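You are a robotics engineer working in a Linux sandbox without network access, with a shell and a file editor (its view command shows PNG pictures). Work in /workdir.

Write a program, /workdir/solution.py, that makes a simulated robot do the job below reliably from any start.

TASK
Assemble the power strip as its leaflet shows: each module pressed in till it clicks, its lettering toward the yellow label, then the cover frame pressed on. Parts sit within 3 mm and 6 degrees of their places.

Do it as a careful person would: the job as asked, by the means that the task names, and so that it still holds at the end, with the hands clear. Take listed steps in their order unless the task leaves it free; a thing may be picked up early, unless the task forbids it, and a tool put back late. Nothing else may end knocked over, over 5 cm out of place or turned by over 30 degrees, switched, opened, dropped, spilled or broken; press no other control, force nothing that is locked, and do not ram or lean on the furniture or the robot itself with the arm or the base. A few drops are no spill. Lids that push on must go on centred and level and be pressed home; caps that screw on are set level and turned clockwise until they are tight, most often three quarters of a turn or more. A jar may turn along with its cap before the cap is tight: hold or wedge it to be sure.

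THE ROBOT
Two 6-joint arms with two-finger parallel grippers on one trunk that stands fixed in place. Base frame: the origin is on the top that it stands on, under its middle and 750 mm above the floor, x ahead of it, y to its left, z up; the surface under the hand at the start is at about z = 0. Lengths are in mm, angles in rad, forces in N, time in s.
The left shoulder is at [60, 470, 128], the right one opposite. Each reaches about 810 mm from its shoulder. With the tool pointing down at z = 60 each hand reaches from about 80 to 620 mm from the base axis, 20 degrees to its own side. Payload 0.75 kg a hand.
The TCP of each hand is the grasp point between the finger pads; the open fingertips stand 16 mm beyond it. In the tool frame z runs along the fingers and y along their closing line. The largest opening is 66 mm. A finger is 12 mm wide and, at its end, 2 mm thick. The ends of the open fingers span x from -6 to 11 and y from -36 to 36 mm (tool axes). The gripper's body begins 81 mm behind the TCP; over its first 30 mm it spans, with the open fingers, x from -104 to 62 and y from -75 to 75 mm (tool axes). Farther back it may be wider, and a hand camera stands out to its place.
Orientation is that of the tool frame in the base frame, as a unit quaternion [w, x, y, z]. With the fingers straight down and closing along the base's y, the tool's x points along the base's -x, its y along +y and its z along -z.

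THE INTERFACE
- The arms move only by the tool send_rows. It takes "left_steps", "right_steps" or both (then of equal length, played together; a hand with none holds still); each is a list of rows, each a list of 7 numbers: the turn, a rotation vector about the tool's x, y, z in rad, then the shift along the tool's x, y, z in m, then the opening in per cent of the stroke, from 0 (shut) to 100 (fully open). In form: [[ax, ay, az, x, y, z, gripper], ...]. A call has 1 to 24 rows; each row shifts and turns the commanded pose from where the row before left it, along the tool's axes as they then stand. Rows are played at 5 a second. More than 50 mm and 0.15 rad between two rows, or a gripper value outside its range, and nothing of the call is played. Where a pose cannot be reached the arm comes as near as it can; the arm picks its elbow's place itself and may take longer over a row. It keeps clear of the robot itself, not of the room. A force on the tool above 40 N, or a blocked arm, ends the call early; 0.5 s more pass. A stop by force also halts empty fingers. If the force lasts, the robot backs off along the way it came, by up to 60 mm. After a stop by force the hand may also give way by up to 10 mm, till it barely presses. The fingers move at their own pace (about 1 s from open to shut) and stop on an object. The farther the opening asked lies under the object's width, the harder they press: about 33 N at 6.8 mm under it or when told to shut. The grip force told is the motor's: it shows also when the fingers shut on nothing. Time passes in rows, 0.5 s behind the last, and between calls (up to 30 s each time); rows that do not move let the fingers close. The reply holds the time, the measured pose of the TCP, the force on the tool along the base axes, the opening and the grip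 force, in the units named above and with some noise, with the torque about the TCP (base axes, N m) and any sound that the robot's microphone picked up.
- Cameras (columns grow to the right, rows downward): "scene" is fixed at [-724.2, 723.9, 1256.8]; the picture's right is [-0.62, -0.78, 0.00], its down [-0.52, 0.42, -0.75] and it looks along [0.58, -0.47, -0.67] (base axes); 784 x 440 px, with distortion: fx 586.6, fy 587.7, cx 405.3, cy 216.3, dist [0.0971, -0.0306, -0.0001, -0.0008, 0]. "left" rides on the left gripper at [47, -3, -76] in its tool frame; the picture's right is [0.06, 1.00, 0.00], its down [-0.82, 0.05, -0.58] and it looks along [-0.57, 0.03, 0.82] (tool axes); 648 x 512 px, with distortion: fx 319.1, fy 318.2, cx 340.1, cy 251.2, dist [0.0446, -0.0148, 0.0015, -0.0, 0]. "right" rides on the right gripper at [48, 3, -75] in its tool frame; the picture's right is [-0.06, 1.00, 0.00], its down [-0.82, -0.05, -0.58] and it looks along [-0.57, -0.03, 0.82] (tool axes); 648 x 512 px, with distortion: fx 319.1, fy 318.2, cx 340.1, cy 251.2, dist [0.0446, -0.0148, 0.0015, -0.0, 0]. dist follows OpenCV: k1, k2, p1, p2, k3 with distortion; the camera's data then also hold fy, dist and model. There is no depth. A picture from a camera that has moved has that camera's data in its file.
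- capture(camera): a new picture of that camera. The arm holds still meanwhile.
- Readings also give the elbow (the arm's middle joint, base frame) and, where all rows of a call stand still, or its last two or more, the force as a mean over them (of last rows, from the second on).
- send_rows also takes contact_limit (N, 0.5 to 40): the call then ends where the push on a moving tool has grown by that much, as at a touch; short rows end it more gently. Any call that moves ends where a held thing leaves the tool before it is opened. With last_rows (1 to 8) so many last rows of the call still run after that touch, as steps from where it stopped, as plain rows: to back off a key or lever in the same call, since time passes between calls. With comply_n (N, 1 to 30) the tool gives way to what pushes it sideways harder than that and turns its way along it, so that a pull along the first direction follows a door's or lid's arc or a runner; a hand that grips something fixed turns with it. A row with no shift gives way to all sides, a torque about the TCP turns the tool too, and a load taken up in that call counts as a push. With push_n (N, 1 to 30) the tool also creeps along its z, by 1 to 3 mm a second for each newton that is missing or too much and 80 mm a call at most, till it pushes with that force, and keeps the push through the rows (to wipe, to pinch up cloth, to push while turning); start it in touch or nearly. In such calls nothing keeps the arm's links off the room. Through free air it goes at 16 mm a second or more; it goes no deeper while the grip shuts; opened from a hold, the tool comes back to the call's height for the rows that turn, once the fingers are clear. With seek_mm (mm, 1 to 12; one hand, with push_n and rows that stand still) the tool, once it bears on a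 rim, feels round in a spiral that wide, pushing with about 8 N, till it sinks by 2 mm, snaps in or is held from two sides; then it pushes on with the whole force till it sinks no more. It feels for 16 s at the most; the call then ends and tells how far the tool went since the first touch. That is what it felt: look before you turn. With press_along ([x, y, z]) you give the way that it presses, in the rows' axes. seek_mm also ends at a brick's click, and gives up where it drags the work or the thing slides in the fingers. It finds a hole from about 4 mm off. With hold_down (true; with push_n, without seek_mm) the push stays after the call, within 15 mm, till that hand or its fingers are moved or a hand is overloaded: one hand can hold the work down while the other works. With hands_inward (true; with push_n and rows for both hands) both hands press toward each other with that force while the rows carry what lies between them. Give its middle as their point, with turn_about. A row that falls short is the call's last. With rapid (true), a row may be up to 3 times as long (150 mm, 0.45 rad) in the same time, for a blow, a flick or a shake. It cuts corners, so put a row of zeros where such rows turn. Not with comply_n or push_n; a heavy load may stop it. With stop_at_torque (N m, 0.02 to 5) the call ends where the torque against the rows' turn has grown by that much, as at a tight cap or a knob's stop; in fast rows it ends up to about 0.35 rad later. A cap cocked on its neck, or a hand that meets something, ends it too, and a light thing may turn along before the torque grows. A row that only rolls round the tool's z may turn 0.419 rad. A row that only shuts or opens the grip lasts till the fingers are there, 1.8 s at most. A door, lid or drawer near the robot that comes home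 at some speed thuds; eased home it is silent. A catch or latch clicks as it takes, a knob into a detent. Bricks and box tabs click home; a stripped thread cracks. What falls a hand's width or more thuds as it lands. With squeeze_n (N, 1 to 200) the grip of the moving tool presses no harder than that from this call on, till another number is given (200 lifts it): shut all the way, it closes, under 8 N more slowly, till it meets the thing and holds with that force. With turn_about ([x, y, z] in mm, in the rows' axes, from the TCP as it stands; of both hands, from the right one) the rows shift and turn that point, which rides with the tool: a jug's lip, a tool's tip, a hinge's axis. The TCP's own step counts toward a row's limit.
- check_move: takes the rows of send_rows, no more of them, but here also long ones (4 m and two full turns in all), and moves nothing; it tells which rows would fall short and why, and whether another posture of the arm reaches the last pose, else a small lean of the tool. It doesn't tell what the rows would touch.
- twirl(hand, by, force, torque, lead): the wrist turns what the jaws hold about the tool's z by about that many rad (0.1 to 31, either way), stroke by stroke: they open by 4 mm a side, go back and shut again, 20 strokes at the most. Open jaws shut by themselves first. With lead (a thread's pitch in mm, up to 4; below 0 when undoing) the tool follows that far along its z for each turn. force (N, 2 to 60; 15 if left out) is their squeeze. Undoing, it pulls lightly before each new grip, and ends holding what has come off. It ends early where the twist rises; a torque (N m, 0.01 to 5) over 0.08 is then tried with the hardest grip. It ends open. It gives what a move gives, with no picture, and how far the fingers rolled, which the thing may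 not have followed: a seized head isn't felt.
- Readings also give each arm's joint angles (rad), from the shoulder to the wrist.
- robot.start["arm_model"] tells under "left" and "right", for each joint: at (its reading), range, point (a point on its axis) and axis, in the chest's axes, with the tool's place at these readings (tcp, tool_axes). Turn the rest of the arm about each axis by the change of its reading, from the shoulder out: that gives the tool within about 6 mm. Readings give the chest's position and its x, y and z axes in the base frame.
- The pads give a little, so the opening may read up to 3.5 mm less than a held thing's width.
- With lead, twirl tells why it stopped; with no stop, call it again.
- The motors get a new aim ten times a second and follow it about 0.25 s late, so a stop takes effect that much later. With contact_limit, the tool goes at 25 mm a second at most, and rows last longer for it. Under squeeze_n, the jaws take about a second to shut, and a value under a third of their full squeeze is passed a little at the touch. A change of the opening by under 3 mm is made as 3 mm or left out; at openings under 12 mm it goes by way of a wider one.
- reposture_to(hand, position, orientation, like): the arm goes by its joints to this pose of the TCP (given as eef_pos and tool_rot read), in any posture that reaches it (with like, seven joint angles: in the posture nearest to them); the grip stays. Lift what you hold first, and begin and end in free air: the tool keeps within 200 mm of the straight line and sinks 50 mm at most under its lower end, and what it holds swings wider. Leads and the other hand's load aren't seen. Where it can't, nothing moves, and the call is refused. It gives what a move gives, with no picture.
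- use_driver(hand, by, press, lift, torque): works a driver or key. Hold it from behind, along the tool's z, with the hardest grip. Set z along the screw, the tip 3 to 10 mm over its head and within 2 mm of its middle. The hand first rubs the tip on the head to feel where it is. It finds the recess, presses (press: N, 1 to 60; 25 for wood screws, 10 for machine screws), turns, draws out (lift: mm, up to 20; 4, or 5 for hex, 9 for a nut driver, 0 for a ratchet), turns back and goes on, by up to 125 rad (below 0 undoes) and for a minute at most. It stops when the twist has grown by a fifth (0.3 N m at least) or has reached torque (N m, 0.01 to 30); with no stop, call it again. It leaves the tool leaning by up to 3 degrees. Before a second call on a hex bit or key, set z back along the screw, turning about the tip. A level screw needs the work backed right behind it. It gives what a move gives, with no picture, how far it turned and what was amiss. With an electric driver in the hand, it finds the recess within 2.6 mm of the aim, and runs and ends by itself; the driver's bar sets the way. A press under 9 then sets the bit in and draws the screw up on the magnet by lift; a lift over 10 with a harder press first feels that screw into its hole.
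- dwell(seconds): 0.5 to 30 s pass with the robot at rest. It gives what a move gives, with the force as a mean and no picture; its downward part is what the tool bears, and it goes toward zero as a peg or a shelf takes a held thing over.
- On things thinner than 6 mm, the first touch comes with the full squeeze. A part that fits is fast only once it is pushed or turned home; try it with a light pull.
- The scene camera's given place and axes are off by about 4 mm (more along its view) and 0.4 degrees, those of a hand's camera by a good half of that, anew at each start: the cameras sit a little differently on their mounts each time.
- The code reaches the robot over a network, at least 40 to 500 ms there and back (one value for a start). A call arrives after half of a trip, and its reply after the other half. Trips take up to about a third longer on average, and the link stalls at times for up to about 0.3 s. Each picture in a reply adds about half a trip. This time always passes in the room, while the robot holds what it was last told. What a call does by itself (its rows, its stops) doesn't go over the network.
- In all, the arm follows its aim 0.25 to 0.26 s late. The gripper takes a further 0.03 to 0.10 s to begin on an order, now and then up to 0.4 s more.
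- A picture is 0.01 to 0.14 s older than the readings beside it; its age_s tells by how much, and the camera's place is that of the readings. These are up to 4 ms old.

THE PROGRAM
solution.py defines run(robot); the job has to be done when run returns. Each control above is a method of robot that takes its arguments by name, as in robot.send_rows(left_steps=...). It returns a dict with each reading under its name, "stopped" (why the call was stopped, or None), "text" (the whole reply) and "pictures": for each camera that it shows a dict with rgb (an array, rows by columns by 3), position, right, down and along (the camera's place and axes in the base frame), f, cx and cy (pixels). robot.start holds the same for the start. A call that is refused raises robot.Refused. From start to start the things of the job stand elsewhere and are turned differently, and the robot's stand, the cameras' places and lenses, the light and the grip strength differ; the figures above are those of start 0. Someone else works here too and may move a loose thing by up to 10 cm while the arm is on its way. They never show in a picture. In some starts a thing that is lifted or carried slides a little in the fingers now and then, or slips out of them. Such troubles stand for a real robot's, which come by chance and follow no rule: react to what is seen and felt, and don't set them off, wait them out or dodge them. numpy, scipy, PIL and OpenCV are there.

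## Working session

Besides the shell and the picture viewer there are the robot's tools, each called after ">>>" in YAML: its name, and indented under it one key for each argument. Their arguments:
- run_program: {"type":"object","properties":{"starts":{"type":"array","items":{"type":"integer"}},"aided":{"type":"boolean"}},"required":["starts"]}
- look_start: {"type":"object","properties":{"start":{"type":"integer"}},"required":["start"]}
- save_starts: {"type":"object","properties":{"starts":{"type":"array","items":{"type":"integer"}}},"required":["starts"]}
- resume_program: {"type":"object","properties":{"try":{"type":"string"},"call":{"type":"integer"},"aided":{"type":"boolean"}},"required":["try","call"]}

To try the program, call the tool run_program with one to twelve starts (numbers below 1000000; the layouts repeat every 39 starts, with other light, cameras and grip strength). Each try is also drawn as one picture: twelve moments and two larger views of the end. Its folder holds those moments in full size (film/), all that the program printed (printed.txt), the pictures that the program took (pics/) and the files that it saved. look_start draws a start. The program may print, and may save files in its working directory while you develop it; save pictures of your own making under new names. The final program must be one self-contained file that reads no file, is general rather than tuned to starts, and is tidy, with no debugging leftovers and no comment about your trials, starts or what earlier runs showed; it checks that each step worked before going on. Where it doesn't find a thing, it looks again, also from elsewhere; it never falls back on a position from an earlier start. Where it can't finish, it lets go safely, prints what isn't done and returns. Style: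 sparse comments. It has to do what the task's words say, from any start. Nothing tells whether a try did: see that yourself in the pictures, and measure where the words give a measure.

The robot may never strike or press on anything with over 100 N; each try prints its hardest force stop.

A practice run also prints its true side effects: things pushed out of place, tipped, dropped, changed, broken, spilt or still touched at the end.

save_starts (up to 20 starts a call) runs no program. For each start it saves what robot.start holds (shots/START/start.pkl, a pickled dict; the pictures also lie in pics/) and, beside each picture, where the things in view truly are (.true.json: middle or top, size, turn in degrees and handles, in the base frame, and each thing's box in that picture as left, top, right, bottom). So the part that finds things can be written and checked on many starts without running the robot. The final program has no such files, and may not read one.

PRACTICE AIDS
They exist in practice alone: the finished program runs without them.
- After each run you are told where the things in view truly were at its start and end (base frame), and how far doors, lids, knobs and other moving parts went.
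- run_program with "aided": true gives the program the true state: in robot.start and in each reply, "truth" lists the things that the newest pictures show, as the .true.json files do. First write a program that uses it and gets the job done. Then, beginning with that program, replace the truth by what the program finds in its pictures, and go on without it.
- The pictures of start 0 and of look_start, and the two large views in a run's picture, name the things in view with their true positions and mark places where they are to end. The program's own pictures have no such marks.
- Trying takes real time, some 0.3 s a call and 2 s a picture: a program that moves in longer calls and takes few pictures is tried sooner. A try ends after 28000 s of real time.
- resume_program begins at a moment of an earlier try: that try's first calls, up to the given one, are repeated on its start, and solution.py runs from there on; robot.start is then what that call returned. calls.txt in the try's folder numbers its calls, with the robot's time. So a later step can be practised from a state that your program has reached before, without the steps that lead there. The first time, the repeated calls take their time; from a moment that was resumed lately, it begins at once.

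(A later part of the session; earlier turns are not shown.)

```bash
cd /workdir; cat src/d_arm.py src/e_space.py src/f_find.py
```

```text
UPPER_ARM, FOREARM, HAND = np.array([59.5, 0.0, 300.0]), 300.0, 199.6
JOINT_LIMITS = np.array([[-3.04, -1.8, 0.3, -3.04, 0.1, -3.04], [3.04, 1.21, 3.1, 3.04, 2.19, 3.04]])
PLANNING_LIMITS = np.array([[-3.0, -1.75, 0.56, -2.9, 0.3, -2.92], [3.0, 1.18, 2.9, 2.9, 2.1, 2.92]])
HALF_SLACK = np.array([1.5, 11, 7, 2.5, 2.5, 2.5]) / 1000
STIFFNESS = np.array([300, 340, 360, 80, 150, 30])  # N m per rad
RESOLUTION = np.array([1.2, 1.2, 1.5, 2.5, 2.5, 2.5]) / 1000


def spins(axis, angles):
    i, j = (axis + 1) % 3, (axis + 2) % 3
    T = np.zeros(np.shape(angles) + (4, 4)) + EYE
    T[..., i, i] = T[..., j, j] = np.cos(angles)
    T[..., j, i] = np.sin(angles)
    T[..., i, j] = -T[..., j, i]
    return T


class Linkage:
    """An arm's kinematics, for one posture or many at once."""
    AXES = (2, 1, 1, 2, 1, 2)

    def __init__(self, shoulder):
        self.shoulder = np.array(shoulder, float)
        self.links = [shift(*shoulder), EYE, shift(*UPPER_ARM), shift(0, 0, FOREARM), EYE, EYE]

    def frames(self, q):
        frames, T = [], EYE
        for k, axis in enumerate(self.AXES):
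            T = T @ self.links[k] @ spins(axis, np.asarray(q)[..., k])
            frames.append(T)
        return frames + [T @ shift(0, 0, HAND)]

    def forward(self, q):
        return self.frames(q)[-1]

    def inverse(self, tool):
        w = tool[..., :3, 3] - HAND * tool[..., :3, 2] - self.shoulder
        upper, kink = np.linalg.norm(UPPER_ARM), np.arctan2(UPPER_ARM[0], UPPER_ARM[2])
        bend = np.arccos(np.clip(((w * w).sum(-1) - upper ** 2 - FOREARM ** 2) / (2 * upper * FOREARM), -1, 1))
        swing = np.arctan2(w[..., 1], w[..., 0])
        lean = (np.arctan2(np.hypot(w[..., 0], w[..., 1]), w[..., 2])
                - np.arctan2(FOREARM * np.sin(bend), upper + FOREARM * np.cos(bend)))
        M = spins(1, -lean - bend) @ spins(2, -swing) @ tool
        return np.stack([swing, lean - kink, bend + kink, np.arctan2(M[..., 1, 2], M[..., 0, 2]),
                         np.arccos(np.clip(M[..., 2, 2], -1, 1)), np.arctan2(M[..., 2, 1], -M[..., 2, 0])], -1)

    def twists(self, q):
        """Each joint's motion (turn, shift) in the base frame."""
        frames = self.frames(q)
        axes = np.array([T[:3, axis] for T, axis in zip(frames, self.AXES)])
        return np.c_[axes, np.cross([T[:3, 3] for T in frames[:6]], axes)].T


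class Arm:
    """One arm. q are its readings; adding the offsets gives the true joint angles."""

    def __init__(self, robot, side):
        start = robot.start
        self.robot, self.side, self.sign = robot, side, 1 if side == 'left' else -1
        self.linkage = Linkage(np.add(start['chest position'], start['arm_model'][side]['point'][1]))
        self.offsets, self.lag, self.opening = np.zeros(6), np.zeros(6), 100.0
        self.clicks, self.trouble = 0, []
        self.read(start)
        self.given_mount = inv(self.linkage.forward(self.q)) @ View(start['pictures'][side], self).read
        self.mount = self.given_mount

    def read(self, reply):
        side = self.side
        self.q = self.linkage.inverse(quaternion_pose(reply[side + '_tool_rot'], reply[side + '_eef_pos']))
        self.gap = reply[side + '_finger_gap']
        self.force = np.array(reply.get(side + '_mean force', reply[side + '_force']))
        self.clicks += len(re.findall('snap|click', ''.join(re.findall('heard:.*', reply['text']))))

    @property
    def tool(self):
        return self.linkage.forward(self.q + self.offsets)

    def posture(self, tool):
        return self.linkage.inverse(tool) - self.offsets

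    @staticmethod
    def allows(q, limits=PLANNING_LIMITS):
        return ((q >= limits[0]) & (q <= limits[1])).all(-1)

    def send(self, rows):
        for k in range(0, len(rows), 24):
            steps = [[float(v) for v in row] + [self.opening] for row in rows[k:k + 24]]
            try:
                reply = self.robot.send_rows(**{self.side + '_steps': steps})
            except self.robot.Refused as refusal:
                raise Failed(f'a move was refused ({refusal})') from refusal
            self.read(reply)
            if reply['stopped']:
                return reply['stopped']
            if 'out of reach' in reply['text']:
                return 'fell short'
        return None

    def play(self, aims):
        poses, rows = self.linkage.forward(np.array(aims)), []
        for a, b in zip(poses, poses[1:]):
            v = to_vec(inv(a) @ b)
            parts = int(max(np.linalg.norm(v[:3]) / 0.148, np.linalg.norm(v[3:]) / 49)) + 1
            rows += [np.r_[v[:3], v[3:] @ from_vec(v * k / parts)[:3, :3] / 1000] / parts for k in range(parts)]
        stopped = self.send(rows + [np.zeros(6)] * 2)
        self.lag = np.zeros(6) if stopped else aims[-1] - self.q
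        return stopped

    def follow(self, postures, touch=False):
        """Play postures; a joint that reverses is first taken through its slack."""
        path = np.vstack([self.q, postures])
        lag, aims = np.clip(self.lag, -HALF_SLACK, HALF_SLACK), [self.q + self.lag]
        for previous, q in zip(path, path[1:]):
            step = np.where(abs(q - previous) > RESOLUTION / 2, q - previous, path[-1] - path[0])
            lag = np.where(abs(step) > RESOLUTION, np.sign(step) * HALF_SLACK, lag)
            aims.append(q + lag)
        stopped = self.play(aims)
        if not (stopped or touch):
            moved = abs(self.q - path[0]) > 2 * RESOLUTION
            self.lag = np.where(moved, lag + np.clip(self.lag - lag, -0.003, 0.003) / 2,
                                np.clip(self.lag, -HALF_SLACK, HALF_SLACK))
        return stopped

    def bear(self, force):
        """Steer the force on the fingertips toward a purely upward one of that size."""
        twists = self.linkage.twists(self.q)
        levers = (twists[3:].T + np.cross(twists[:3].T, apply(self.linkage.forward(self.q), TIP))) / 1000
        aim = self.q + self.lag
        return self.play([aim, aim + levers @ ((self.force - [0, 0, force]) * [0.6, 0.6, 1]) / STIFFNESS])

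    def swing(self, q):
        """The postures on the way to q, all joints moving evenly."""
        samples = self.linkage.forward(np.linspace(self.q, q, 6))
        steps = [to_vec(inv(a) @ b) for a, b in zip(samples, samples[1:])]
        count = int(5 * max(max(np.linalg.norm(v[:3]) / 0.135, np.linalg.norm(v[3:]) / 42) for v in steps)) + 1
        return np.linspace(self.q, q, count + 1)[1:]

    def line(self, target, pace):
        """The postures on a straight way to the tool pose, pace mm apart."""
        start = self.tool
        v = to_vec(inv(start) @ target)
        count = int(max(np.linalg.norm(v[:3]) / 0.1, np.linalg.norm(v[3:]) / pace)) + 1
        return self.posture(np.array([start @ from_vec(v * (k + 1) / count) for k in range(count)]))

    def set_gap(self, gap):
        self.opening = float(np.clip(100 * gap / STROKE, 0, 100))
        self.play([self.q + self.lag])

    def look(self):
        view = View(self.robot.capture(camera=self.side)['pictures'][self.side], self)
        view.mask_fingers(inv(self.mount), self.gap)
        return view


CLUTTER = 30.0  # routes keep above this height, as things may lie where they are not known to


class Solid:
    """A box, its upright edges rounded by the radius."""

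    def __init__(self, where, size, radius=0.0):
        self.pose, self.size, self.radius = where, np.array(size), radius
        self.inverse, self.half = inv(where), self.size / 2
        self.centre, self.bound = where[:3, 3], np.linalg.norm(self.half) + radius

    def distance(self, points):
        d = abs(apply(self.inverse, points)) - self.half
        across = np.linalg.norm(np.maximum(d[..., :2], 0), axis=-1) + np.minimum(d[..., :2].max(-1), 0) - self.radius
        return np.hypot(np.maximum(across, 0), np.maximum(d[..., 2], 0)) + np.minimum(np.maximum(across, d[..., 2]), 0)


def robot_solids(arms):
    """The camera mast and the arms' bases."""
    solids = [Solid(EYE, (0, 0, 130), 52), Solid(EYE, (0, 0, 230), 34),
              Solid(shift(0, 0, 100) @ turn('y', -18) @ shift(0, 0, 300), (0, 0, 600), 22)]
    for arm in arms:
        base = shift(*arm.linkage.shoulder[:2], 0)
        solids += [Solid(base, (0, 0, 30), 104), Solid(base, (0, 0, 330), 62)]
    return solids


def leaflet_solid(foot):
    """foot: the middle of the leaflet's lower edge, with x pointing behind it."""
    length, thick = np.hypot(LEAFLET_HEIGHT, LEAFLET_LEAN), 120
    face = foot @ turn('y', np.degrees(np.arctan2(LEAFLET_LEAN, LEAFLET_HEIGHT)))
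    return Solid(face @ shift(thick / 2 - 3, 0, length / 2), (thick, LEAFLET_WIDTH + 10, length + 6))


def hand_spheres(gap):
    """Rows of x, y, z, radius in the tool frame."""
    spheres = [(45, 0, -92, 28), (-82, 0, -125, 36), (-45, 0, -135, 32)] + [(0, 0, z, 42) for z in (-135, -168, -200)]
    spheres += [(x, y, z, 5) for x in (-25, 25) for y in np.linspace(-75, 75, 7) for z in (-81, -111)]
    for side, up in itertools.product((-1, 1), (0, 5, 11, 18, 26, 36, 47, 60, 72, 85)):
        low, high, outer = max(-2 - 0.37 * up, -28), min(8.5 + 0.27 * up, 28), min(2 + 0.43 * up, 24)
        spheres += [(x, side * (gap / 2 + y), TIP[2] - up, up / 25)
                    for x in (low, high) for y in ((0.1 * up, outer) if up < 20 else (outer,))]
    return np.array(spheres)


def load_spheres(held, size):
    axes = [np.linspace(-s / 2, s / 2, int(s / 18) + 2) for s in size]
    points = np.array([p for p in itertools.product(*axes) if (abs(np.array(p)) * 2 > np.array(size) - 0.1).sum() > 1])
    return np.c_[apply(held, points), np.zeros(len(points))]


def clearance(arm, postures, spheres, solids, floor=0.0):
    """For each posture, how far hand and forearm stay from the solids and the floor height (60 mm at most)."""
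    frames = arm.linkage.frames(np.reshape(postures, (-1, 6)) + arm.offsets)
    tool, elbow = frames[-1], frames[2]
    forearm = np.array([(0, 0, z, 38) for z in np.linspace(0, FOREARM, 8)[:-1]])
    points = np.concatenate([s[:, :3] @ T[:, :3, :3].transpose(0, 2, 1) + T[:, None, :3, 3]
                             for T, s in ((tool, spheres), (elbow, forearm))], 1)
    radii = np.r_[spheres[:, 3], forearm[:, 3]]
    room = np.minimum((points[..., 2] - radii).min(1) - floor, 60.0)
    # The gripper's rail and bracket, its fingertips and its load all keep well off the shoulder.
    ends = np.array([(0, -75, -96, 1), (0, 75, -96, 1), (-115, 0, -128, 1)]) @ tool.transpose(0, 2, 1)
    for spots, berth in ((ends, 114), (points[:, radii == 0], 100)):
        room = np.minimum(room, np.linalg.norm(spots[..., :2] - arm.linkage.shoulder[:2], axis=2).min(1) - berth)
    for solid in solids:
        near = np.nonzero(((points - solid.centre) ** 2).sum(2) < (solid.bound + radii + 60) ** 2)
        np.minimum.at(room, near[0], solid.distance(points[near]) - radii[near[1]])
    return room


def find_route(arm, goal, spheres, solids, margin):
    """Postures to swing through to reach the goal, the shortest clear way; None if there is none."""
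    start = arm.q
    room = functools.partial(clearance, arm, spheres=spheres, solids=solids, floor=CLUTTER)
    ends = room([start, goal])

    def clear(a, b):
        path = np.linspace(a, b, int(abs(b - a) @ [600, 500, 400, 250, 250, 130] / 20) + 3)
        needed = np.minimum(margin, np.minimum(*(end - 2 + 4 * margin * abs(path - q).sum(1)
                                                 for end, q in zip(ends, (start, goal)))))
        return (room(path) > needed).all()

    if clear(start, goal):
        return [goal]
    steps = [(0, 0, 40), (0, 0, 100), (0, 0, 180), (70, 0, 50), (-70, 0, 50), (0, 70, 50), (0, -70, 50)]
    stops = [arm.posture(shift(*step) @ arm.linkage.forward(q + arm.offsets)) for q in (start, goal) for step in steps]
    for x, y, z in itertools.product((150, 230, 310), (-60, 70, 200, 330), (140, 240)):
        stop = arm.posture(pointing_down(x, y * arm.sign, z, 0))
        stops += [np.r_[stop[:5], roll] for roll in (start[5], goal[5])]
    stops = np.array(stops)
    stops = stops[arm.allows(stops) & (room(stops) > margin)]
    nodes = np.vstack([start, goal, stops])
    cost = (abs(nodes[:, None] - nodes) * [3, 3, 2, 1, 1, 0.5]).sum(2) + 0.5
    checked = set()
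    for _ in range(150):
        previous = dijkstra(cost, indices=0, return_predecessors=True)[1]
        if previous[1] < 0:
            break
        chain = [1]
        while chain[0]:
            chain.insert(0, previous[chain[0]])
        for a, b in zip(chain, chain[1:]):
            if (a, b) not in checked and not clear(nodes[a], nodes[b]):
                cost[a, b] = cost[b, a] = np.inf
                break
            checked.add((a, b))
        else:
            return list(nodes[chain[1:]])
    return None


CELL = 3.0
PLAN_X, PLAN_Y = np.meshgrid(np.arange(-180, 700, CELL), np.arange(-660, 660, CELL), indexing='ij')
LOOSE = spread(4, 15)
LYING = [EYE, turn('y', 90), turn('x', 90)]


@functools.cache
def symmetries(kind):
    """The turns that leave the part's outline as it is."""
    if kind not in ORDER:
        return [EYE, turn('z', 180)]
    return [turn('x', a) @ turn('z', b) for a in (0, 180) for b in range(0, 360, 180 if kind == 'blue' else 90)]


def turned_like(kind, where, other):
    """Of the poses with the same outline as that one, the one turned most like the other."""
    return min((where @ way for way in symmetries(kind)), key=lambda T: angle(inv(T) @ other))


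def from_above(view, camera, height):
    """The table as the view shows it on the plan's grid: 1 for bare, -1 for covered, 0 for unseen."""
    points = apply(inv(camera), np.dstack([PLAN_X, PLAN_Y, np.full_like(PLAN_X, height)]))
    shown = view.shows(points) & (np.linalg.norm(points, axis=2) < 2 * (camera[2, 3] - height))
    return (2 * view.sample(view.tones['table'], view.project(points)) - 1).astype(np.float32) * shown


def best_match(plan, zones, yaws, span):
    """Where the plan best fits zones: functions of a thing's x and y, with their signs and weights."""
    rows, columns = np.nonzero(plan)
    if not len(rows):
        return 0, EYE
    crop = np.s_[rows.min():rows.max() + 1, columns.min():columns.max() + 1]
    gx, gy = np.mgrid[-span:span + 1:CELL, -span:span + 1:CELL]
    best = 0, EYE
    for yaw in yaws:
        c, s = np.cos(np.radians(yaw)), np.sin(np.radians(yaw))
        score = 1
        for zone, sign, weight in zones:
            kernel = zone(c * gx + s * gy, c * gy - s * gx).astype(np.float32)
            response = cv2.filter2D(plan[crop], -1, kernel * (sign / kernel.sum()), borderType=cv2.BORDER_CONSTANT)
            score = score * np.maximum(response, 0) ** weight
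        score = cv2.blur(score, (3, 3))
        at = np.unravel_index(score.argmax(), score.shape)
        if score[at] > best[0]:
            best = score[at], shift(PLAN_X[crop][at], PLAN_Y[crop][at], 0) @ turn('z', yaw)
    return best


def within(x, y, length, width):
    return (abs(x) <= length / 2) & (abs(y) <= width / 2)


STRIP_ZONES = {
    'housing': [(lambda x, y: within(x, y, 254, 62), -1, 1),
                (lambda x, y: within(x, y, 320, 116) & ~within(x, y, 262, 74), 1, 1)],
    'cover': [(lambda x, y: within(x, y, 250, 59) & ~within(x, y, 232, 43), -1, 1),
              (lambda x, y: within(x, y, 290, 90) & ~within(x, y, 258, 68), 1, 0.5),
              (lambda x, y: within(x, y, 220, 26), 1, 0.5)]}


def find_strip(view, camera, kind, model, others=()):
    """The fit of the housing or the cover where the view best shows such a bar; None if it shows none."""
    height = SIZE[kind][2] / 2
    score, where = best_match(from_above(view, camera, height), STRIP_ZONES[kind], range(0, 180, 5), 171)
    if score < 0.08:
        return None
    fits = []
    for scale in (1.0, 0.95, 1.05):
        seen = inv(camera) @ raised(where, height)
        seen[:3, 3] *= scale
        for _ in range(3):
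            fit = view.track(model, seen, LOOSE, 14, others)
            fits.append(view.track(model, fit.seen, LOOSE, 0, others))
            seen = fits[-1].seen @ turn('z', 180)
        if max(fit.quality for fit in fits) > 0.85:
            break
    return max(fits, key=lambda fit: fit.merit)


def find_leaflet(plan):
    """The middle of the leaflet's foot, a long straight edge of the bare table that faces the robot."""
    half = LEAFLET_WIDTH / 2
    zones = [(lambda x, y: within(x - 45, y, 90, LEAFLET_WIDTH), -1, 1),
             (lambda x, y: within(x - 9, y, 18, LEAFLET_WIDTH), -1, 1),
             (lambda x, y: within(x + 10, y, 18, LEAFLET_WIDTH), 1, 1),
             (lambda x, y: within(x - 20, abs(y) - half - 16, 80, 30), 1, 0.3)]
    return best_match(plan * (PLAN_X > 150), zones, range(-30, 31), 264)


def outline(view, kind, seen, only=slice(None)):
    points = corners(np.array(SIZE[kind]) - 0.8)[only]
    return cv2.convexHull(view.project(apply(seen, points)).astype(np.float32))[:, 0]


def fill(shape, polygon):
    return cv2.fillConvexPoly(np.zeros(shape, np.uint8), np.round(polygon * 8).astype(np.int32), 1, shift=3) > 0


def find_modules(view, camera, kind, taken=(), others=()):
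    """Fits for the blobs of the module's colour that lie on the table; taken: outlines to pass over."""
    mask = (view.tones[kind] > 0.5) & (view.mask == 0)
    for polygon in taken:
        mask &= ~fill(mask.shape, polygon)
    pixel = view.focal[0] / camera[2, 3]

    def disc(mm):
        return cv2.getStructuringElement(cv2.MORPH_ELLIPSE, (int(mm * pixel) | 1,) * 2)

    mask = cv2.morphologyEx(mask.astype(np.uint8), cv2.MORPH_CLOSE, disc(3))
    cv2.drawContours(mask, [c for c in cv2.findContours(mask, cv2.RETR_LIST, cv2.CHAIN_APPROX_SIMPLE)[0]
                            if cv2.contourArea(c) < (15 * pixel) ** 2], -1, 1, -1)
    count, labels, stats, centres = cv2.connectedComponentsWithStats(cv2.morphologyEx(mask, cv2.MORPH_OPEN, disc(11)))
    fits = []
    for k in range(1, count):
        x, y, w, h, area = stats[k]
        depth = apply(inv(camera), view.onto_plane(camera, centres[k], 13))[0, 2]
        if not (250 < area * (depth / view.focal[0]) ** 2 < 5000 and depth < 2 * camera[2, 3]):
            continue
        pad = int(14 * pixel)
        origin = np.maximum([x - pad, y - pad], 0)
        crop = np.s_[origin[1]:y + h + pad, origin[0]:x + w + pad]
        blob, shown = labels[crop] == k, view.mask[crop] == 0
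        rim = shown & (cv2.dilate(blob.astype(np.uint8), disc(22)) > cv2.dilate(blob.astype(np.uint8), disc(7)))
        if not rim.any() or view.tones['table'][crop][rim].mean() < 0.35:
            continue
        guesses = []
        for lying, yaw, whole in itertools.product(LYING, range(0, 180, 10), {True, kind != 'white'}):
            where = resting(kind, turn('z', yaw) @ lying)
            where[:3, 3] = view.onto_plane(camera, centres[k], where[2, 3])[0]
            polygon = outline(view, kind, inv(camera) @ where, whole | (apply(lying, corners(1))[:, 2] > 0))
            moments = cv2.moments(polygon)
            offset = centres[k] - np.array([moments['m10'], moments['m01']]) / moments['m00']
            drawn = fill(blob.shape, polygon + offset - origin) & shown
            where[:3, 3] = view.onto_plane(camera, centres[k] + offset, where[2, 3])[0]
            guesses.append(((drawn & blob).sum() / (drawn | blob).sum(), (up_axis(where), whole), where))
        guesses.sort(key=lambda guess: guess[0])
        for overlap, (axis, _), where in {guess[1]: guess for guess in guesses}.values():
            if overlap > max(0.62, guesses[-1][0] - 0.1):
                fits.append(view.track(BLANKS[kind], inv(camera) @ where, spread(2, 10), 6, others, axis))
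    return fits


def find_face(view, kind, seen, others=()):
    """How well the module shows its marks, and its fit turned that way; (0, None) if no face is in sight."""
    fits = [view.track(MODELS[kind], seen @ way, spread(1.5, 4), 0, others) for way in symmetries(kind)
            if view.face_match(kind, seen @ way) is not None]
    return max([(0, None)] + [(view.face_match(kind, fit.seen) or 0, fit) for fit in fits], key=lambda trial: trial[0])


def blocks(kind):
    """The boxes (centre, size) that a part is made of."""
    if kind in ORDER:
        return [(np.zeros(3), np.array(SIZE[kind]))]
    return [((a + b) / 2, b - a) for a, b in strip_model(kind).solids]


def shadow(kind, where, eye, span):
    """The part as it shows from the eye on the plane through its middle; the sides of a pale part count less."""
    image = np.zeros((2 * span + 1,) * 2, np.float32)
    upward = [corners(1)[:, k] * where[2, k] > 0.25 for k in range(3)]
    for only, weight in [(slice(None), 1 if kind in ('orange', 'blue') else 0.3)] + [(u, 1) for u in upward if u.any()]:
        for centre, size in blocks(kind):
            rays = apply(where, centre + corners(size)[only]) - eye
            points = (eye + rays * (where[2, 3] - eye[2]) / rays[:, 2:] - where[:3, 3])[:, 1::-1] / CELL + span
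            cv2.fillConvexPoly(image, cv2.convexHull(np.rint(points * 8).astype(np.int32)), weight, shift=3)
    return image


def match_shadows(clues, kind, middle, turns, reach):
    """For each turn, the score and the pose near the middle at which the part best covers the clues of all views."""
    span = int(np.linalg.norm(SIZE[kind]) * 0.65 / CELL)
    wide = span + int((reach + 30) / CELL)
    plane = middle + CELL * np.moveaxis(np.mgrid[-wide:wide + 1, -wide:wide + 1, :1][..., 0], 0, -1)
    spots = np.mgrid[-reach:reach + 1:CELL, -reach:reach + 1:CELL, 6:70:5].reshape(3, -1).T + middle * [1, 1, 0]
    scores = np.zeros((len(turns), len(spots)), np.float32)
    for view, clue in clues:
        eye, points = view.camera[:3, 3], apply(inv(view.camera), plane)
        plan = view.sample(clue, view.project(points)) * view.shows(points)
        cells = (eye + (spots - eye) * (middle[2] - eye[2]) / (spots[:, 2:] - eye[2]) - middle)[:, :2] / CELL
        cells = tuple(np.clip(np.rint(cells).astype(int) + wide - span, 0, 2 * (wide - span)).T)
        for score, way in zip(scores, turns):
            score += cv2.matchTemplate(plan, shadow(kind, shift(*middle) @ way, eye, span), cv2.TM_CCORR)[cells]
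    for score, way in zip(scores, turns):
        score[spots[:, 2] < abs(way[2, :3]) @ SIZE[kind] / 2 - 5] = -np.inf
    return [(score.max(), shift(*spots[score.argmax()]) @ way) for score, way in zip(scores, turns)]


def find_strays(clues, kind, near):
    """Likely poses of a part that may lie anyhow, on or against other things.

    clues: views, each with a picture that is 1 where the part's colour is unexplained and -1 where it is absent.
    """
    def best(count, apart, start, reach, *degrees):
        """The poses that match best, of turns that lie so many degrees apart."""
        turns = [pose(start[:3, :3]) @ turn('z', a) @ turn('y', b) @ turn('x', c)
                 for a, b, c in itertools.product(*degrees)]
        matches, found = match_shadows(clues, kind, np.r_[start[:2, 3], 36], turns, reach), []
        for score, where in sorted(matches, key=lambda match: -match[0]):
            if score < 20 or len(found) == count:
                break
            if all(angle(inv(other @ way) @ where) > apart for other in found for way in symmetries(kind)):
                found.append(where)
        return found

    if kind in ORDER:
        return [where for rough in best(1, 0, shift(*near), 150, range(0, 180, 15), [0], [0])
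                for where in best(12, 21, rough, 24, range(0, 360, 15), range(0, 91, 15), range(-75, 91, 15))]
    rough = best(3, 40, shift(*near), 120, range(0, 180, 4), (-14, 0, 14), range(-75, 91, 25))
    found = [where for start in rough
             for where in best(1, 0, start, 24, range(-6, 7, 2), range(-9, 10, 3), range(-36, 37, 12))]
    # The match may be a bay off, or the wrong way round. Of its two faces, the upper one is taken for the top.
    return [where @ turn('x', 180 * (where[2, 2] < 0)) @ way @ shift(x, 0, 0)
            for where in found for way in symmetries(kind) for x in (0, -46, 46)]
```

```bash
cd /workdir; cat src/g_calibrate.py src/h_world.py
```

```text
OFFSET_SPREAD = np.radians([1.5, 1.0, 1.0, 2.5, 2.5, 3.0])
PLAY_OF_JOINTS = spread(0.25, 0.6)


def fit_mount(view):
    """Where the camera sits on the hand, from the fingers' outline; None if that is unclear."""
    mask, view.mask = view.mask, np.zeros_like(view.mask)
    fits = [view.track(finger_model(view.gap), inv(shift(0, 0, z) @ view.arm.given_mount), spread(0.3, 3), 28)
            for z in (0, -4, 4, -8, 8)]
    view.mask = mask
    best = max(fits, key=lambda fit: fit.quality)
    return inv(best.seen) if best.quality > 0.8 else None


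def weigh(kind, fit):
    """A fit's information, lessened by the play of the joints and by doubt about its distance."""
    A = adjoint(inv(fit.seen))
    ray = A[:, 3:] @ fit.seen[:3, 3] * (0.012 if kind in ORDER else 0.002)
    doubt = A @ PLAY_OF_JOINTS @ A.T + np.outer(ray, ray) + spread(2, 0.3) * (kind in ORDER)
    return fit.information @ np.linalg.inv(np.eye(6) + doubt @ fit.information)


def fuse(kind, where, fits):
    """The pose near that one which agrees best with the fits from several views."""
    weights = [weigh(kind, fit) for _, fit in fits]
    pull = sum(weight @ to_vec(inv(where) @ view.camera @ fit.seen) for weight, (view, fit) in zip(weights, fits))
    return where @ from_vec(np.linalg.solve(sum(weights) + np.linalg.inv(spread(20, 30)), pull))


class Landmark:
    """A place where a part lies or lay on the table."""

    def __init__(self, kind, where):
        self.kind, self.pose, self.sightings = kind, resting(kind, where), []

    def add(self, view, fit):
        self.sightings.append((view.arm, view.q, fit.seen, weigh(self.kind, fit)))


def calibrate(arms, landmarks, rounds=2):
    """Adjust the arms' joint offsets and the landmarks till the sightings agree."""
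    size = 12 + 3 * len(landmarks)
    prior = np.r_[np.tile(OFFSET_SPREAD ** -2.0, 2), np.tile([1e-2, 1e-6, 1e-6], len(landmarks))]
    for left in range(rounds)[::-1]:
        H = np.diag(prior)
        g = np.r_[-prior[:12] * np.r_[arms[0].offsets, arms[1].offsets], np.zeros(size - 12)]
        for k, mark in enumerate(landmarks):
            to_part = adjoint(inv(mark.pose))
            slide = to_part @ adjoint(shift(*mark.pose[:3, 3]))[:, 2:5]
            for arm, q, seen, weight in mark.sightings:
                error = to_vec(inv(mark.pose) @ arm.linkage.forward(q + arm.offsets) @ arm.mount @ seen)
                J = np.c_[-to_part @ arm.linkage.twists(q + arm.offsets), slide]
                J_weight = J.T @ weight / (1 + error @ weight @ error / (12 * 4 ** max(left - 1, 0)))
                index = np.r_[6 * arms.index(arm) + np.arange(6), 12 + 3 * k + np.arange(3)]
                H[np.ix_(index, index)] += J_weight @ J
                g[index] += J_weight @ error
        step = np.linalg.solve(H, g)
        for k, arm in enumerate(arms):
            arm.offsets = arm.offsets + step[6 * k:6 * k + 6]
        for mark, (yaw, x, y) in zip(landmarks, step[12:].reshape(-1, 3)):
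            mark.pose = pose(spins(2, yaw)[:3, :3] @ mark.pose[:3, :3], mark.pose[:3, 3] + [x, y, 0])


class Part:
    """A part lies on the table (mark), rides on a carrier (an arm or the housing), or is missing."""

    def __init__(self, kind):
        self.kind, self.size, self.name = kind, SIZE[kind], kind + ' module' * (kind in ORDER)
        self.mark = self.carrier = self.offset = self.last_seen = self.taken_with = None
        self.faced, self.fallen, self.filled = kind not in ORDER, False, ()

    @property
    def missing(self):
        return self.mark is None and self.carrier is None

    @property
    def pose(self):
        if self.carrier is None:
            return self.mark.pose if self.mark else self.last_seen
        return (self.carrier.tool if isinstance(self.carrier, Arm) else self.carrier.pose) @ self.offset

    @property
    def model(self):
        if self.kind in ORDER:
            return (MODELS if self.faced else BLANKS)[self.kind]
        return strip_model(self.kind, self.filled)

    def ride(self, carrier, offset):
        self.mark, self.carrier, self.offset = None, carrier, offset

    def lose(self):
        self.last_seen, self.fallen = self.pose, self.fallen or self.carrier is not None
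        self.mark = self.carrier = None
        self.faced = self.kind not in ORDER


def grounded(view, kind, seen):
    """The resting pose on the line of sight to what was seen."""
    camera = view.camera
    T = camera @ seen
    height = resting(kind, T)[2, 3]
    T[:3, 3] = camera[:3, 3] + (T[:3, 3] - camera[:3, 3]) * (height - camera[2, 3]) / (T[2, 3] - camera[2, 3])
    return resting(kind, T)


def located(view, part, fit):
    return grounded(view, part.kind, fit.seen) if part.kind in ORDER and part.mark else view.camera @ fit.seen


def on_table(kind, where):
    rest = resting(kind, where)
    return where[2, 3] < rest[2, 3] + 5 and angle(inv(rest) @ where) < (8 if kind in ORDER else 2)


def looks_like(view, kind, seen, flat=True, least=0.3):
    """Whether the part's colour shows where it is taken to be."""
    if kind in ORDER:
        inside = fill(view.mask.shape, outline(view, kind, seen)) & (view.mask == 0)
        return inside.any() and view.tones[kind][inside].mean() > least
    x, y, z = np.array(SIZE[kind]) / 2
    bare = []
    for lines in ((4 - y, y - 4), (-6, 6)):
        points = apply(seen, [(a, b, z) for a in np.linspace(4 - x, x - 4, 60) for b in lines])
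        points = view.project(points[view.shows(points)])
        bare.append(view.sample(view.tones['table'], points).mean() if len(points) else np.nan)
    return bare[0] < 0.5 and (not flat or (bare[1] > 0.35) == (kind == 'cover'))


class World:
    """What is known of the table, kept up to date from the hand cameras' views."""

    def __init__(self, arms):
        self.arms, self.landmarks, self.leaflet, self.bare = arms, [], None, None
        self.housing, self.cover = Part('housing'), Part('cover')
        self.modules = [Part(kind) for kind, _ in BAYS]
        self.parts, self.seated = [self.housing, self.cover] + self.modules, []

    def lay(self, part, where):
        part.mark, part.carrier = Landmark(part.kind, where), None
        self.landmarks = [mark for mark in self.landmarks if mark.sightings] + [part.mark]

    def placed(self):
        return [part for part in self.parts if not part.missing
                and not (part.carrier is self.housing and self.housing.missing)]

    def load(self, arm):
        return next((part for part in self.parts if part.carrier is arm), None)

    def fitted(self):
        return [part for part in self.parts if part.carrier is self.housing]

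    def loose(self, bay):
        """The parts that may yet go to that place."""
        kind = 'cover' if bay is None else BAYS[bay][0]
        return [part for part in self.parts if part.kind == kind and part not in self.seated]

    def lodged(self, part, bay):
        """Whether the part has entered its place the right way round, so that a press will take it home."""
        if part.carrier is not self.housing or not part.faced:
            return False
        error = inv(seat(bay)) @ part.offset
        return np.hypot(*error[:2, 3]) < 4 and error[2, 3] < (8 if bay is None else 18) and angle(error) < 12

    def fix(self, part, bay):
        part.ride(self.housing, seat(bay))
        self.seated.append(part)
        if bay is not None:
            self.housing.filled += (bay,)

    def solids(self, *left_out):
        # Till the leaflet is found, the arms keep out of the whole far side of the table.
        leaflets = [self.leaflet] if self.leaflet else [leaflet_solid(shift(325, y, 0)) for y in (-400, 0, 400)]
        return robot_solids(self.arms) + leaflets + [Solid(part.pose, part.size) for part in self.placed()
                                                     if part not in left_out and part.carrier not in self.arms]

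    def hiding(self, camera, part):
        """The boxes, in the camera's frame, that may hide the part."""
        boxes = [(other.pose @ shift(*centre), size) for other in self.placed() for centre, size in blocks(other.kind)
                 if other is not part and not (part is self.housing and other in self.seated)]
        return [(inv(camera) @ where, size) for where, size in boxes + [(self.leaflet.pose, self.leaflet.size)]]

    def in_view(self, view, part, where):
        seen = inv(view.camera) @ where
        share = len(view.visible(part.model, seen, self.hiding(view.camera, part))) \
            / max(part.model.facing(inv(seen)[:3, 3]).sum(), 1)
        needed = 0.2 if part.kind not in ORDER else 0.6 if on_table(part.kind, where) else 0.35
        return share > needed and distance(seen, EYE) < 560

    def confirm(self, view, part, where, closely=False):
        """The part's fit if the view shows it at about that place, else None."""
        others, expected = self.hiding(view.camera, part), inv(view.camera) @ where
        flat = on_table(part.kind, where)
        doubt = spread((0.8, 0.8, 3), (6, 6, 2.5), where) if flat else spread(4, 4)

        def best(shifts, reaches):
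            fits = [view.track(part.model, expected @ shift(x, 0, z), doubt, reach, others, up_axis(where))
                    for x, z in shifts for reach in reaches]
            return max(fits, key=lambda fit: fit.merit / (50 + abs((view.camera @ fit.seen - where)[2, 3])))

        if not closely:
            fit = best([(0, 0)], (0, 6))
        elif part.kind in ORDER:
            fit = best([(0, 0), (0, -4), (0, 4)], (0, 6, 20))
        else:
            # The walls and the bays look alike, so a fit may be a wall or a bay off.
            fit = best([(x, 0) for x in (0, -3, 3, -6, 6)], (0, 20))
            if fit.quality < 0.75 and best([(x, 0) for x in (-46, -23, 23, 46)], [20]).quality > fit.quality + 0.15:
                return None
        found = view.camera @ fit.seen
        lean = np.degrees(np.arccos(min(found[2, :3] @ where[2, :3], 1)))
        sound = (fit.quality > 0.5 and fit.count > 30 and lean < (14 if not flat else 9 if part.kind in ORDER else 4)
                 and abs(found[2, 3] - where[2, 3]) < 4 + 0.04 * distance(expected, EYE))
        if sound and not (closely and part is self.cover):
            sound = looks_like(view, part.kind, fit.seen, flat and up_axis(where) == 2, 0.1 if closely else 0.3)
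        return fit if sound else None

    def place(self, part, where):
        """Take the part to lie there, on the table or else on something."""
        if on_table(part.kind, where) or part is self.housing:
            self.lay(part, where)
        else:
            part.ride(self.housing, inv(self.housing.pose) @ where)

    def note(self, view, part, fit, closely=False):
        """Take in a sighting. One from close by that disagrees tells that the part was nudged."""
        where = located(view, part, fit)
        if not part.mark:
            part.offset = inv(self.housing.pose) @ where
            return
        nudged = closely and distance(where, part.pose) > (5.5 if part.kind in ORDER else 2.5)
        if nudged or angle(inv(where) @ part.pose) > 15:
            self.lay(part, where)
        part.mark.add(view, fit)

    def recognise(self, view, part, fit):
        """The fit, turned the way round that the view shows the part to lie."""
        others = self.hiding(view.camera, part)
        if part.kind in ORDER:
            score, marked = find_face(view, part.kind, fit.seen, others)
            if score > 0.55:
                part.faced = True
                return marked
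            if score < 0.35 and view.face_match(part.kind, fit.seen) is not None:
                # The side taken for the face is blank.
                part.faced = False
                return view.track(part.model, fit.seen @ turn('x', 180), spread(1.5, 4), 0, others)
            return fit
        turned = view.track(part.model, fit.seen @ turn('z', 180), spread(2, 6), 0, others)
        return turned if turned.quality > fit.quality + 0.1 and not part.filled else fit

    def see(self, view, wanted=None):
        """Update the loose parts that the view shows; gives their fits."""
        fits = {}
        for part in self.placed():
            if part in self.seated or part.carrier in self.arms:
                continue
            if part is wanted or self.in_view(view, part, part.pose):
                fit = self.confirm(view, part, part.pose, part is wanted)
                if fit:
                    check = part is wanted or (part.mark and not part.faced)
                    fits[part] = self.recognise(view, part, fit) if check else fit
        for part in [part for part in fits if part.mark]:
            self.note(view, part, fits[part], wanted is not None and part in (wanted, wanted.carrier))
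        calibrate(self.arms, self.landmarks)
        if wanted in fits and not wanted.mark:
            self.note(view, wanted, fits[wanted])
        return fits

    def review(self, views):
        """Give up the loose parts that the views should show and don't, then search for all that are missing."""
        shown = set().union(*(self.see(view) for view in views))
        if self.cover.missing and self.cover.fallen:
            shown.add(self.housing)  # the cover may lie on it
        for part in self.placed():
            if part not in shown and part not in self.seated and part.carrier not in self.arms:
                if sum(self.in_view(view, part, part.pose) for view in views) > 1:
                    part.lose()
        self.search(views)

    def clue(self, view, kind):
        """1 where the picture has the part's colour and no known thing explains it, -1 where it hasn't."""
        kinds = (kind,) if kind in ('orange', 'blue') else ('white', 'cover')
        boxes = [(part.pose @ shift(*centre), size + 2) for part in self.placed() if part.kind in kinds
                 for centre, size in blocks(part.kind)]
        if 'white' in kinds:
            boxes.append((self.leaflet.pose, self.leaflet.size))
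        if kind == 'cover':
            # Its rails are thin: broad pale areas are something else, and a near miss must not count much.
            clue = 1.5 * view.tones['white'] + 0.5 * view.tones['pale'] - 1
            clue = np.maximum(clue - np.maximum(cv2.morphologyEx(clue, cv2.MORPH_OPEN, np.ones((35, 35))), 0), -0.4)
        else:
            clue = 2 * view.tones['pale' if kind == 'white' else kind] - 1
        for where, size in boxes:
            points = apply(inv(view.camera) @ where, load_spheres(EYE, size)[:, :3])
            points = view.project(points[(points[:, 2] > 20) & (abs(points[:, :2]).max(1) < 1.4 * points[:, 2])])
            if len(points) > 2:
                known = fill(clue.shape, cv2.convexHull(points.astype(np.float32))[:, 0])
                clue[known] = np.minimum(clue[known], 0)
        return clue.astype(np.float32)

    def strays(self, views, part):
        """Places where the views may show the missing part, however it has fallen."""
        places, clues = [], [(view, self.clue(view, part.kind)) for view in views]
        for where in find_strays(clues, part.kind, part.last_seen[:3, 3]):
            for view in [view for view in views if self.in_view(view, part, where)][:3]:
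                seen, others = inv(view.camera) @ where, self.hiding(view.camera, part)
                for reach in (10, 4, 0):
                    fit = view.track(part.model, seen, spread(8, 5), reach, others, up_axis(where))
                    seen = fit.seen
                if fit.quality > 0.5:
                    flat = on_table(part.kind, view.camera @ seen)
                    places.append(grounded(view, part.kind, seen) if flat else view.camera @ seen)
        return places

    def candidates(self, view, part):
        """Places where the view may show the missing part."""
        camera, others = view.camera, self.hiding(view.camera, part)
        if part.kind not in ORDER:
            fit = find_strip(view, camera, part.kind, part.model, others)
            fits = [fit] if fit else []
        else:
            known = [other for other in self.placed() if other.kind == part.kind]
            taken = [outline(view, part.kind, inv(camera) @ other.pose) for other in known
                     if apply(inv(camera), other.pose[:3, 3])[2] > 40]
            fits = find_modules(view, camera, part.kind, taken, others)
        places = [grounded(view, part.kind, fit.seen) for fit in fits if fit.quality > 0.5]
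        if part.kind not in ORDER:
            places += [where @ turn('z', 180) for where in places]
        return places

    def search(self, views):
        """Find the missing parts: of the places that one view suggests, the one that all views bear out best."""
        for kind in ['housing', 'cover'] + ORDER:
            missing = [part for part in self.parts if part.kind == kind and part.missing]
            if not missing:
                continue
            first = max(missing, key=lambda part: part.fallen)
            suggested = [where for view in views for where in self.candidates(view, first)]
            if first.fallen and len(views) > 1 and not self.housing.missing:
                suggested += self.strays(views, first)
            places, rated = [], []
            for where in suggested:
                if not any(distance(where, other) < 2.5 and angle(inv(where) @ other) < 2 for other in places):
                    places.append(where)
            for where in places:
                shown = [view for view in views if self.in_view(view, first, where)]
                fits = [(view, self.confirm(view, first, where)) for view in shown]
                fits = [(view, fit) for view, fit in fits if fit]
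                if len(fits) > first.fallen:
                    merit = sum((fit.quality - 0.45) * fit.count ** 0.5 for _, fit in fits)
                    rated.append((merit * len(fits) / len(shown), where, fits))
            for _, where, fits in sorted(rated, key=lambda entry: -entry[0]):
                if missing and self.can_lie(missing[0], where):
                    self.adopt(missing.pop(0), where, fits)

    def adopt(self, part, where, fits):
        if not on_table(part.kind, where):
            where = fuse(part.kind, where, fits)
        self.place(part, where)
        if part.mark:
            for view, fit in fits:
                part.mark.add(view, fit)
            calibrate(self.arms, self.landmarks)
        for view, fit in sorted(fits, key=lambda entry: distance(entry[1].seen, EYE)):
            if not part.faced:
                turned = turned_like(part.kind, part.pose, view.camera @ self.recognise(view, part, fit).seen)
                if part.faced and angle(inv(turned) @ part.pose) > 15:
                    self.place(part, turned)

    def can_lie(self, part, where):
        """Whether the part has room there, and the table or something else to rest on."""
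        solids = self.solids(part)
        core = apply(where, np.vstack([corners(np.array(part.size) * [0.6, 0.3, 0]), np.zeros(3)]))
        room = min(solid.distance(core).min() for solid in solids)
        if on_table(part.kind, where):
            return room > 0
        edges = load_spheres(where, part.size)[:, :3]
        return ((room > -10 or part is self.cover) and edges[:, 2].min() > -10
                and min(solid.distance(edges).min() for solid in solids) < 8)

    def get_bearings(self, views):
        """A first calibration from the housing and the cover, then the leaflet's place."""
        for part in (self.housing, self.cover):
            found = [(view, find_strip(view, view.camera, part.kind, part.model)) for view in views]
            found = [(view, fit, view.camera @ fit.seen) for view, fit in found
                     if fit and fit.quality > 0.7 and looks_like(view, part.kind, fit.seen)]
            groups = [[(view, fit) for view, fit, other in found if distance(where, other) < 90
                       and angle(inv(where) @ other) < 15] for _, _, where in found]
            if groups:
                group = max(groups, key=lambda group: sum((fit.quality - 0.6) * fit.count for _, fit in group))
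                self.lay(part, group[0][0].camera @ group[0][1].seen)
                for view, fit in group:
                    part.mark.add(view, fit)
                calibrate(self.arms, self.landmarks, 6)
                part.lose()
        plans = np.array([from_above(view, view.camera, 0) for view in views])
        self.bare = plans.sum(0) / np.maximum((plans != 0).sum(0), 1).astype(np.float32)
        score, foot = find_leaflet(self.bare)
        if score < 0.1:
            raise Failed('the leaflet is not to be found')
        self.leaflet = leaflet_solid(foot)
```

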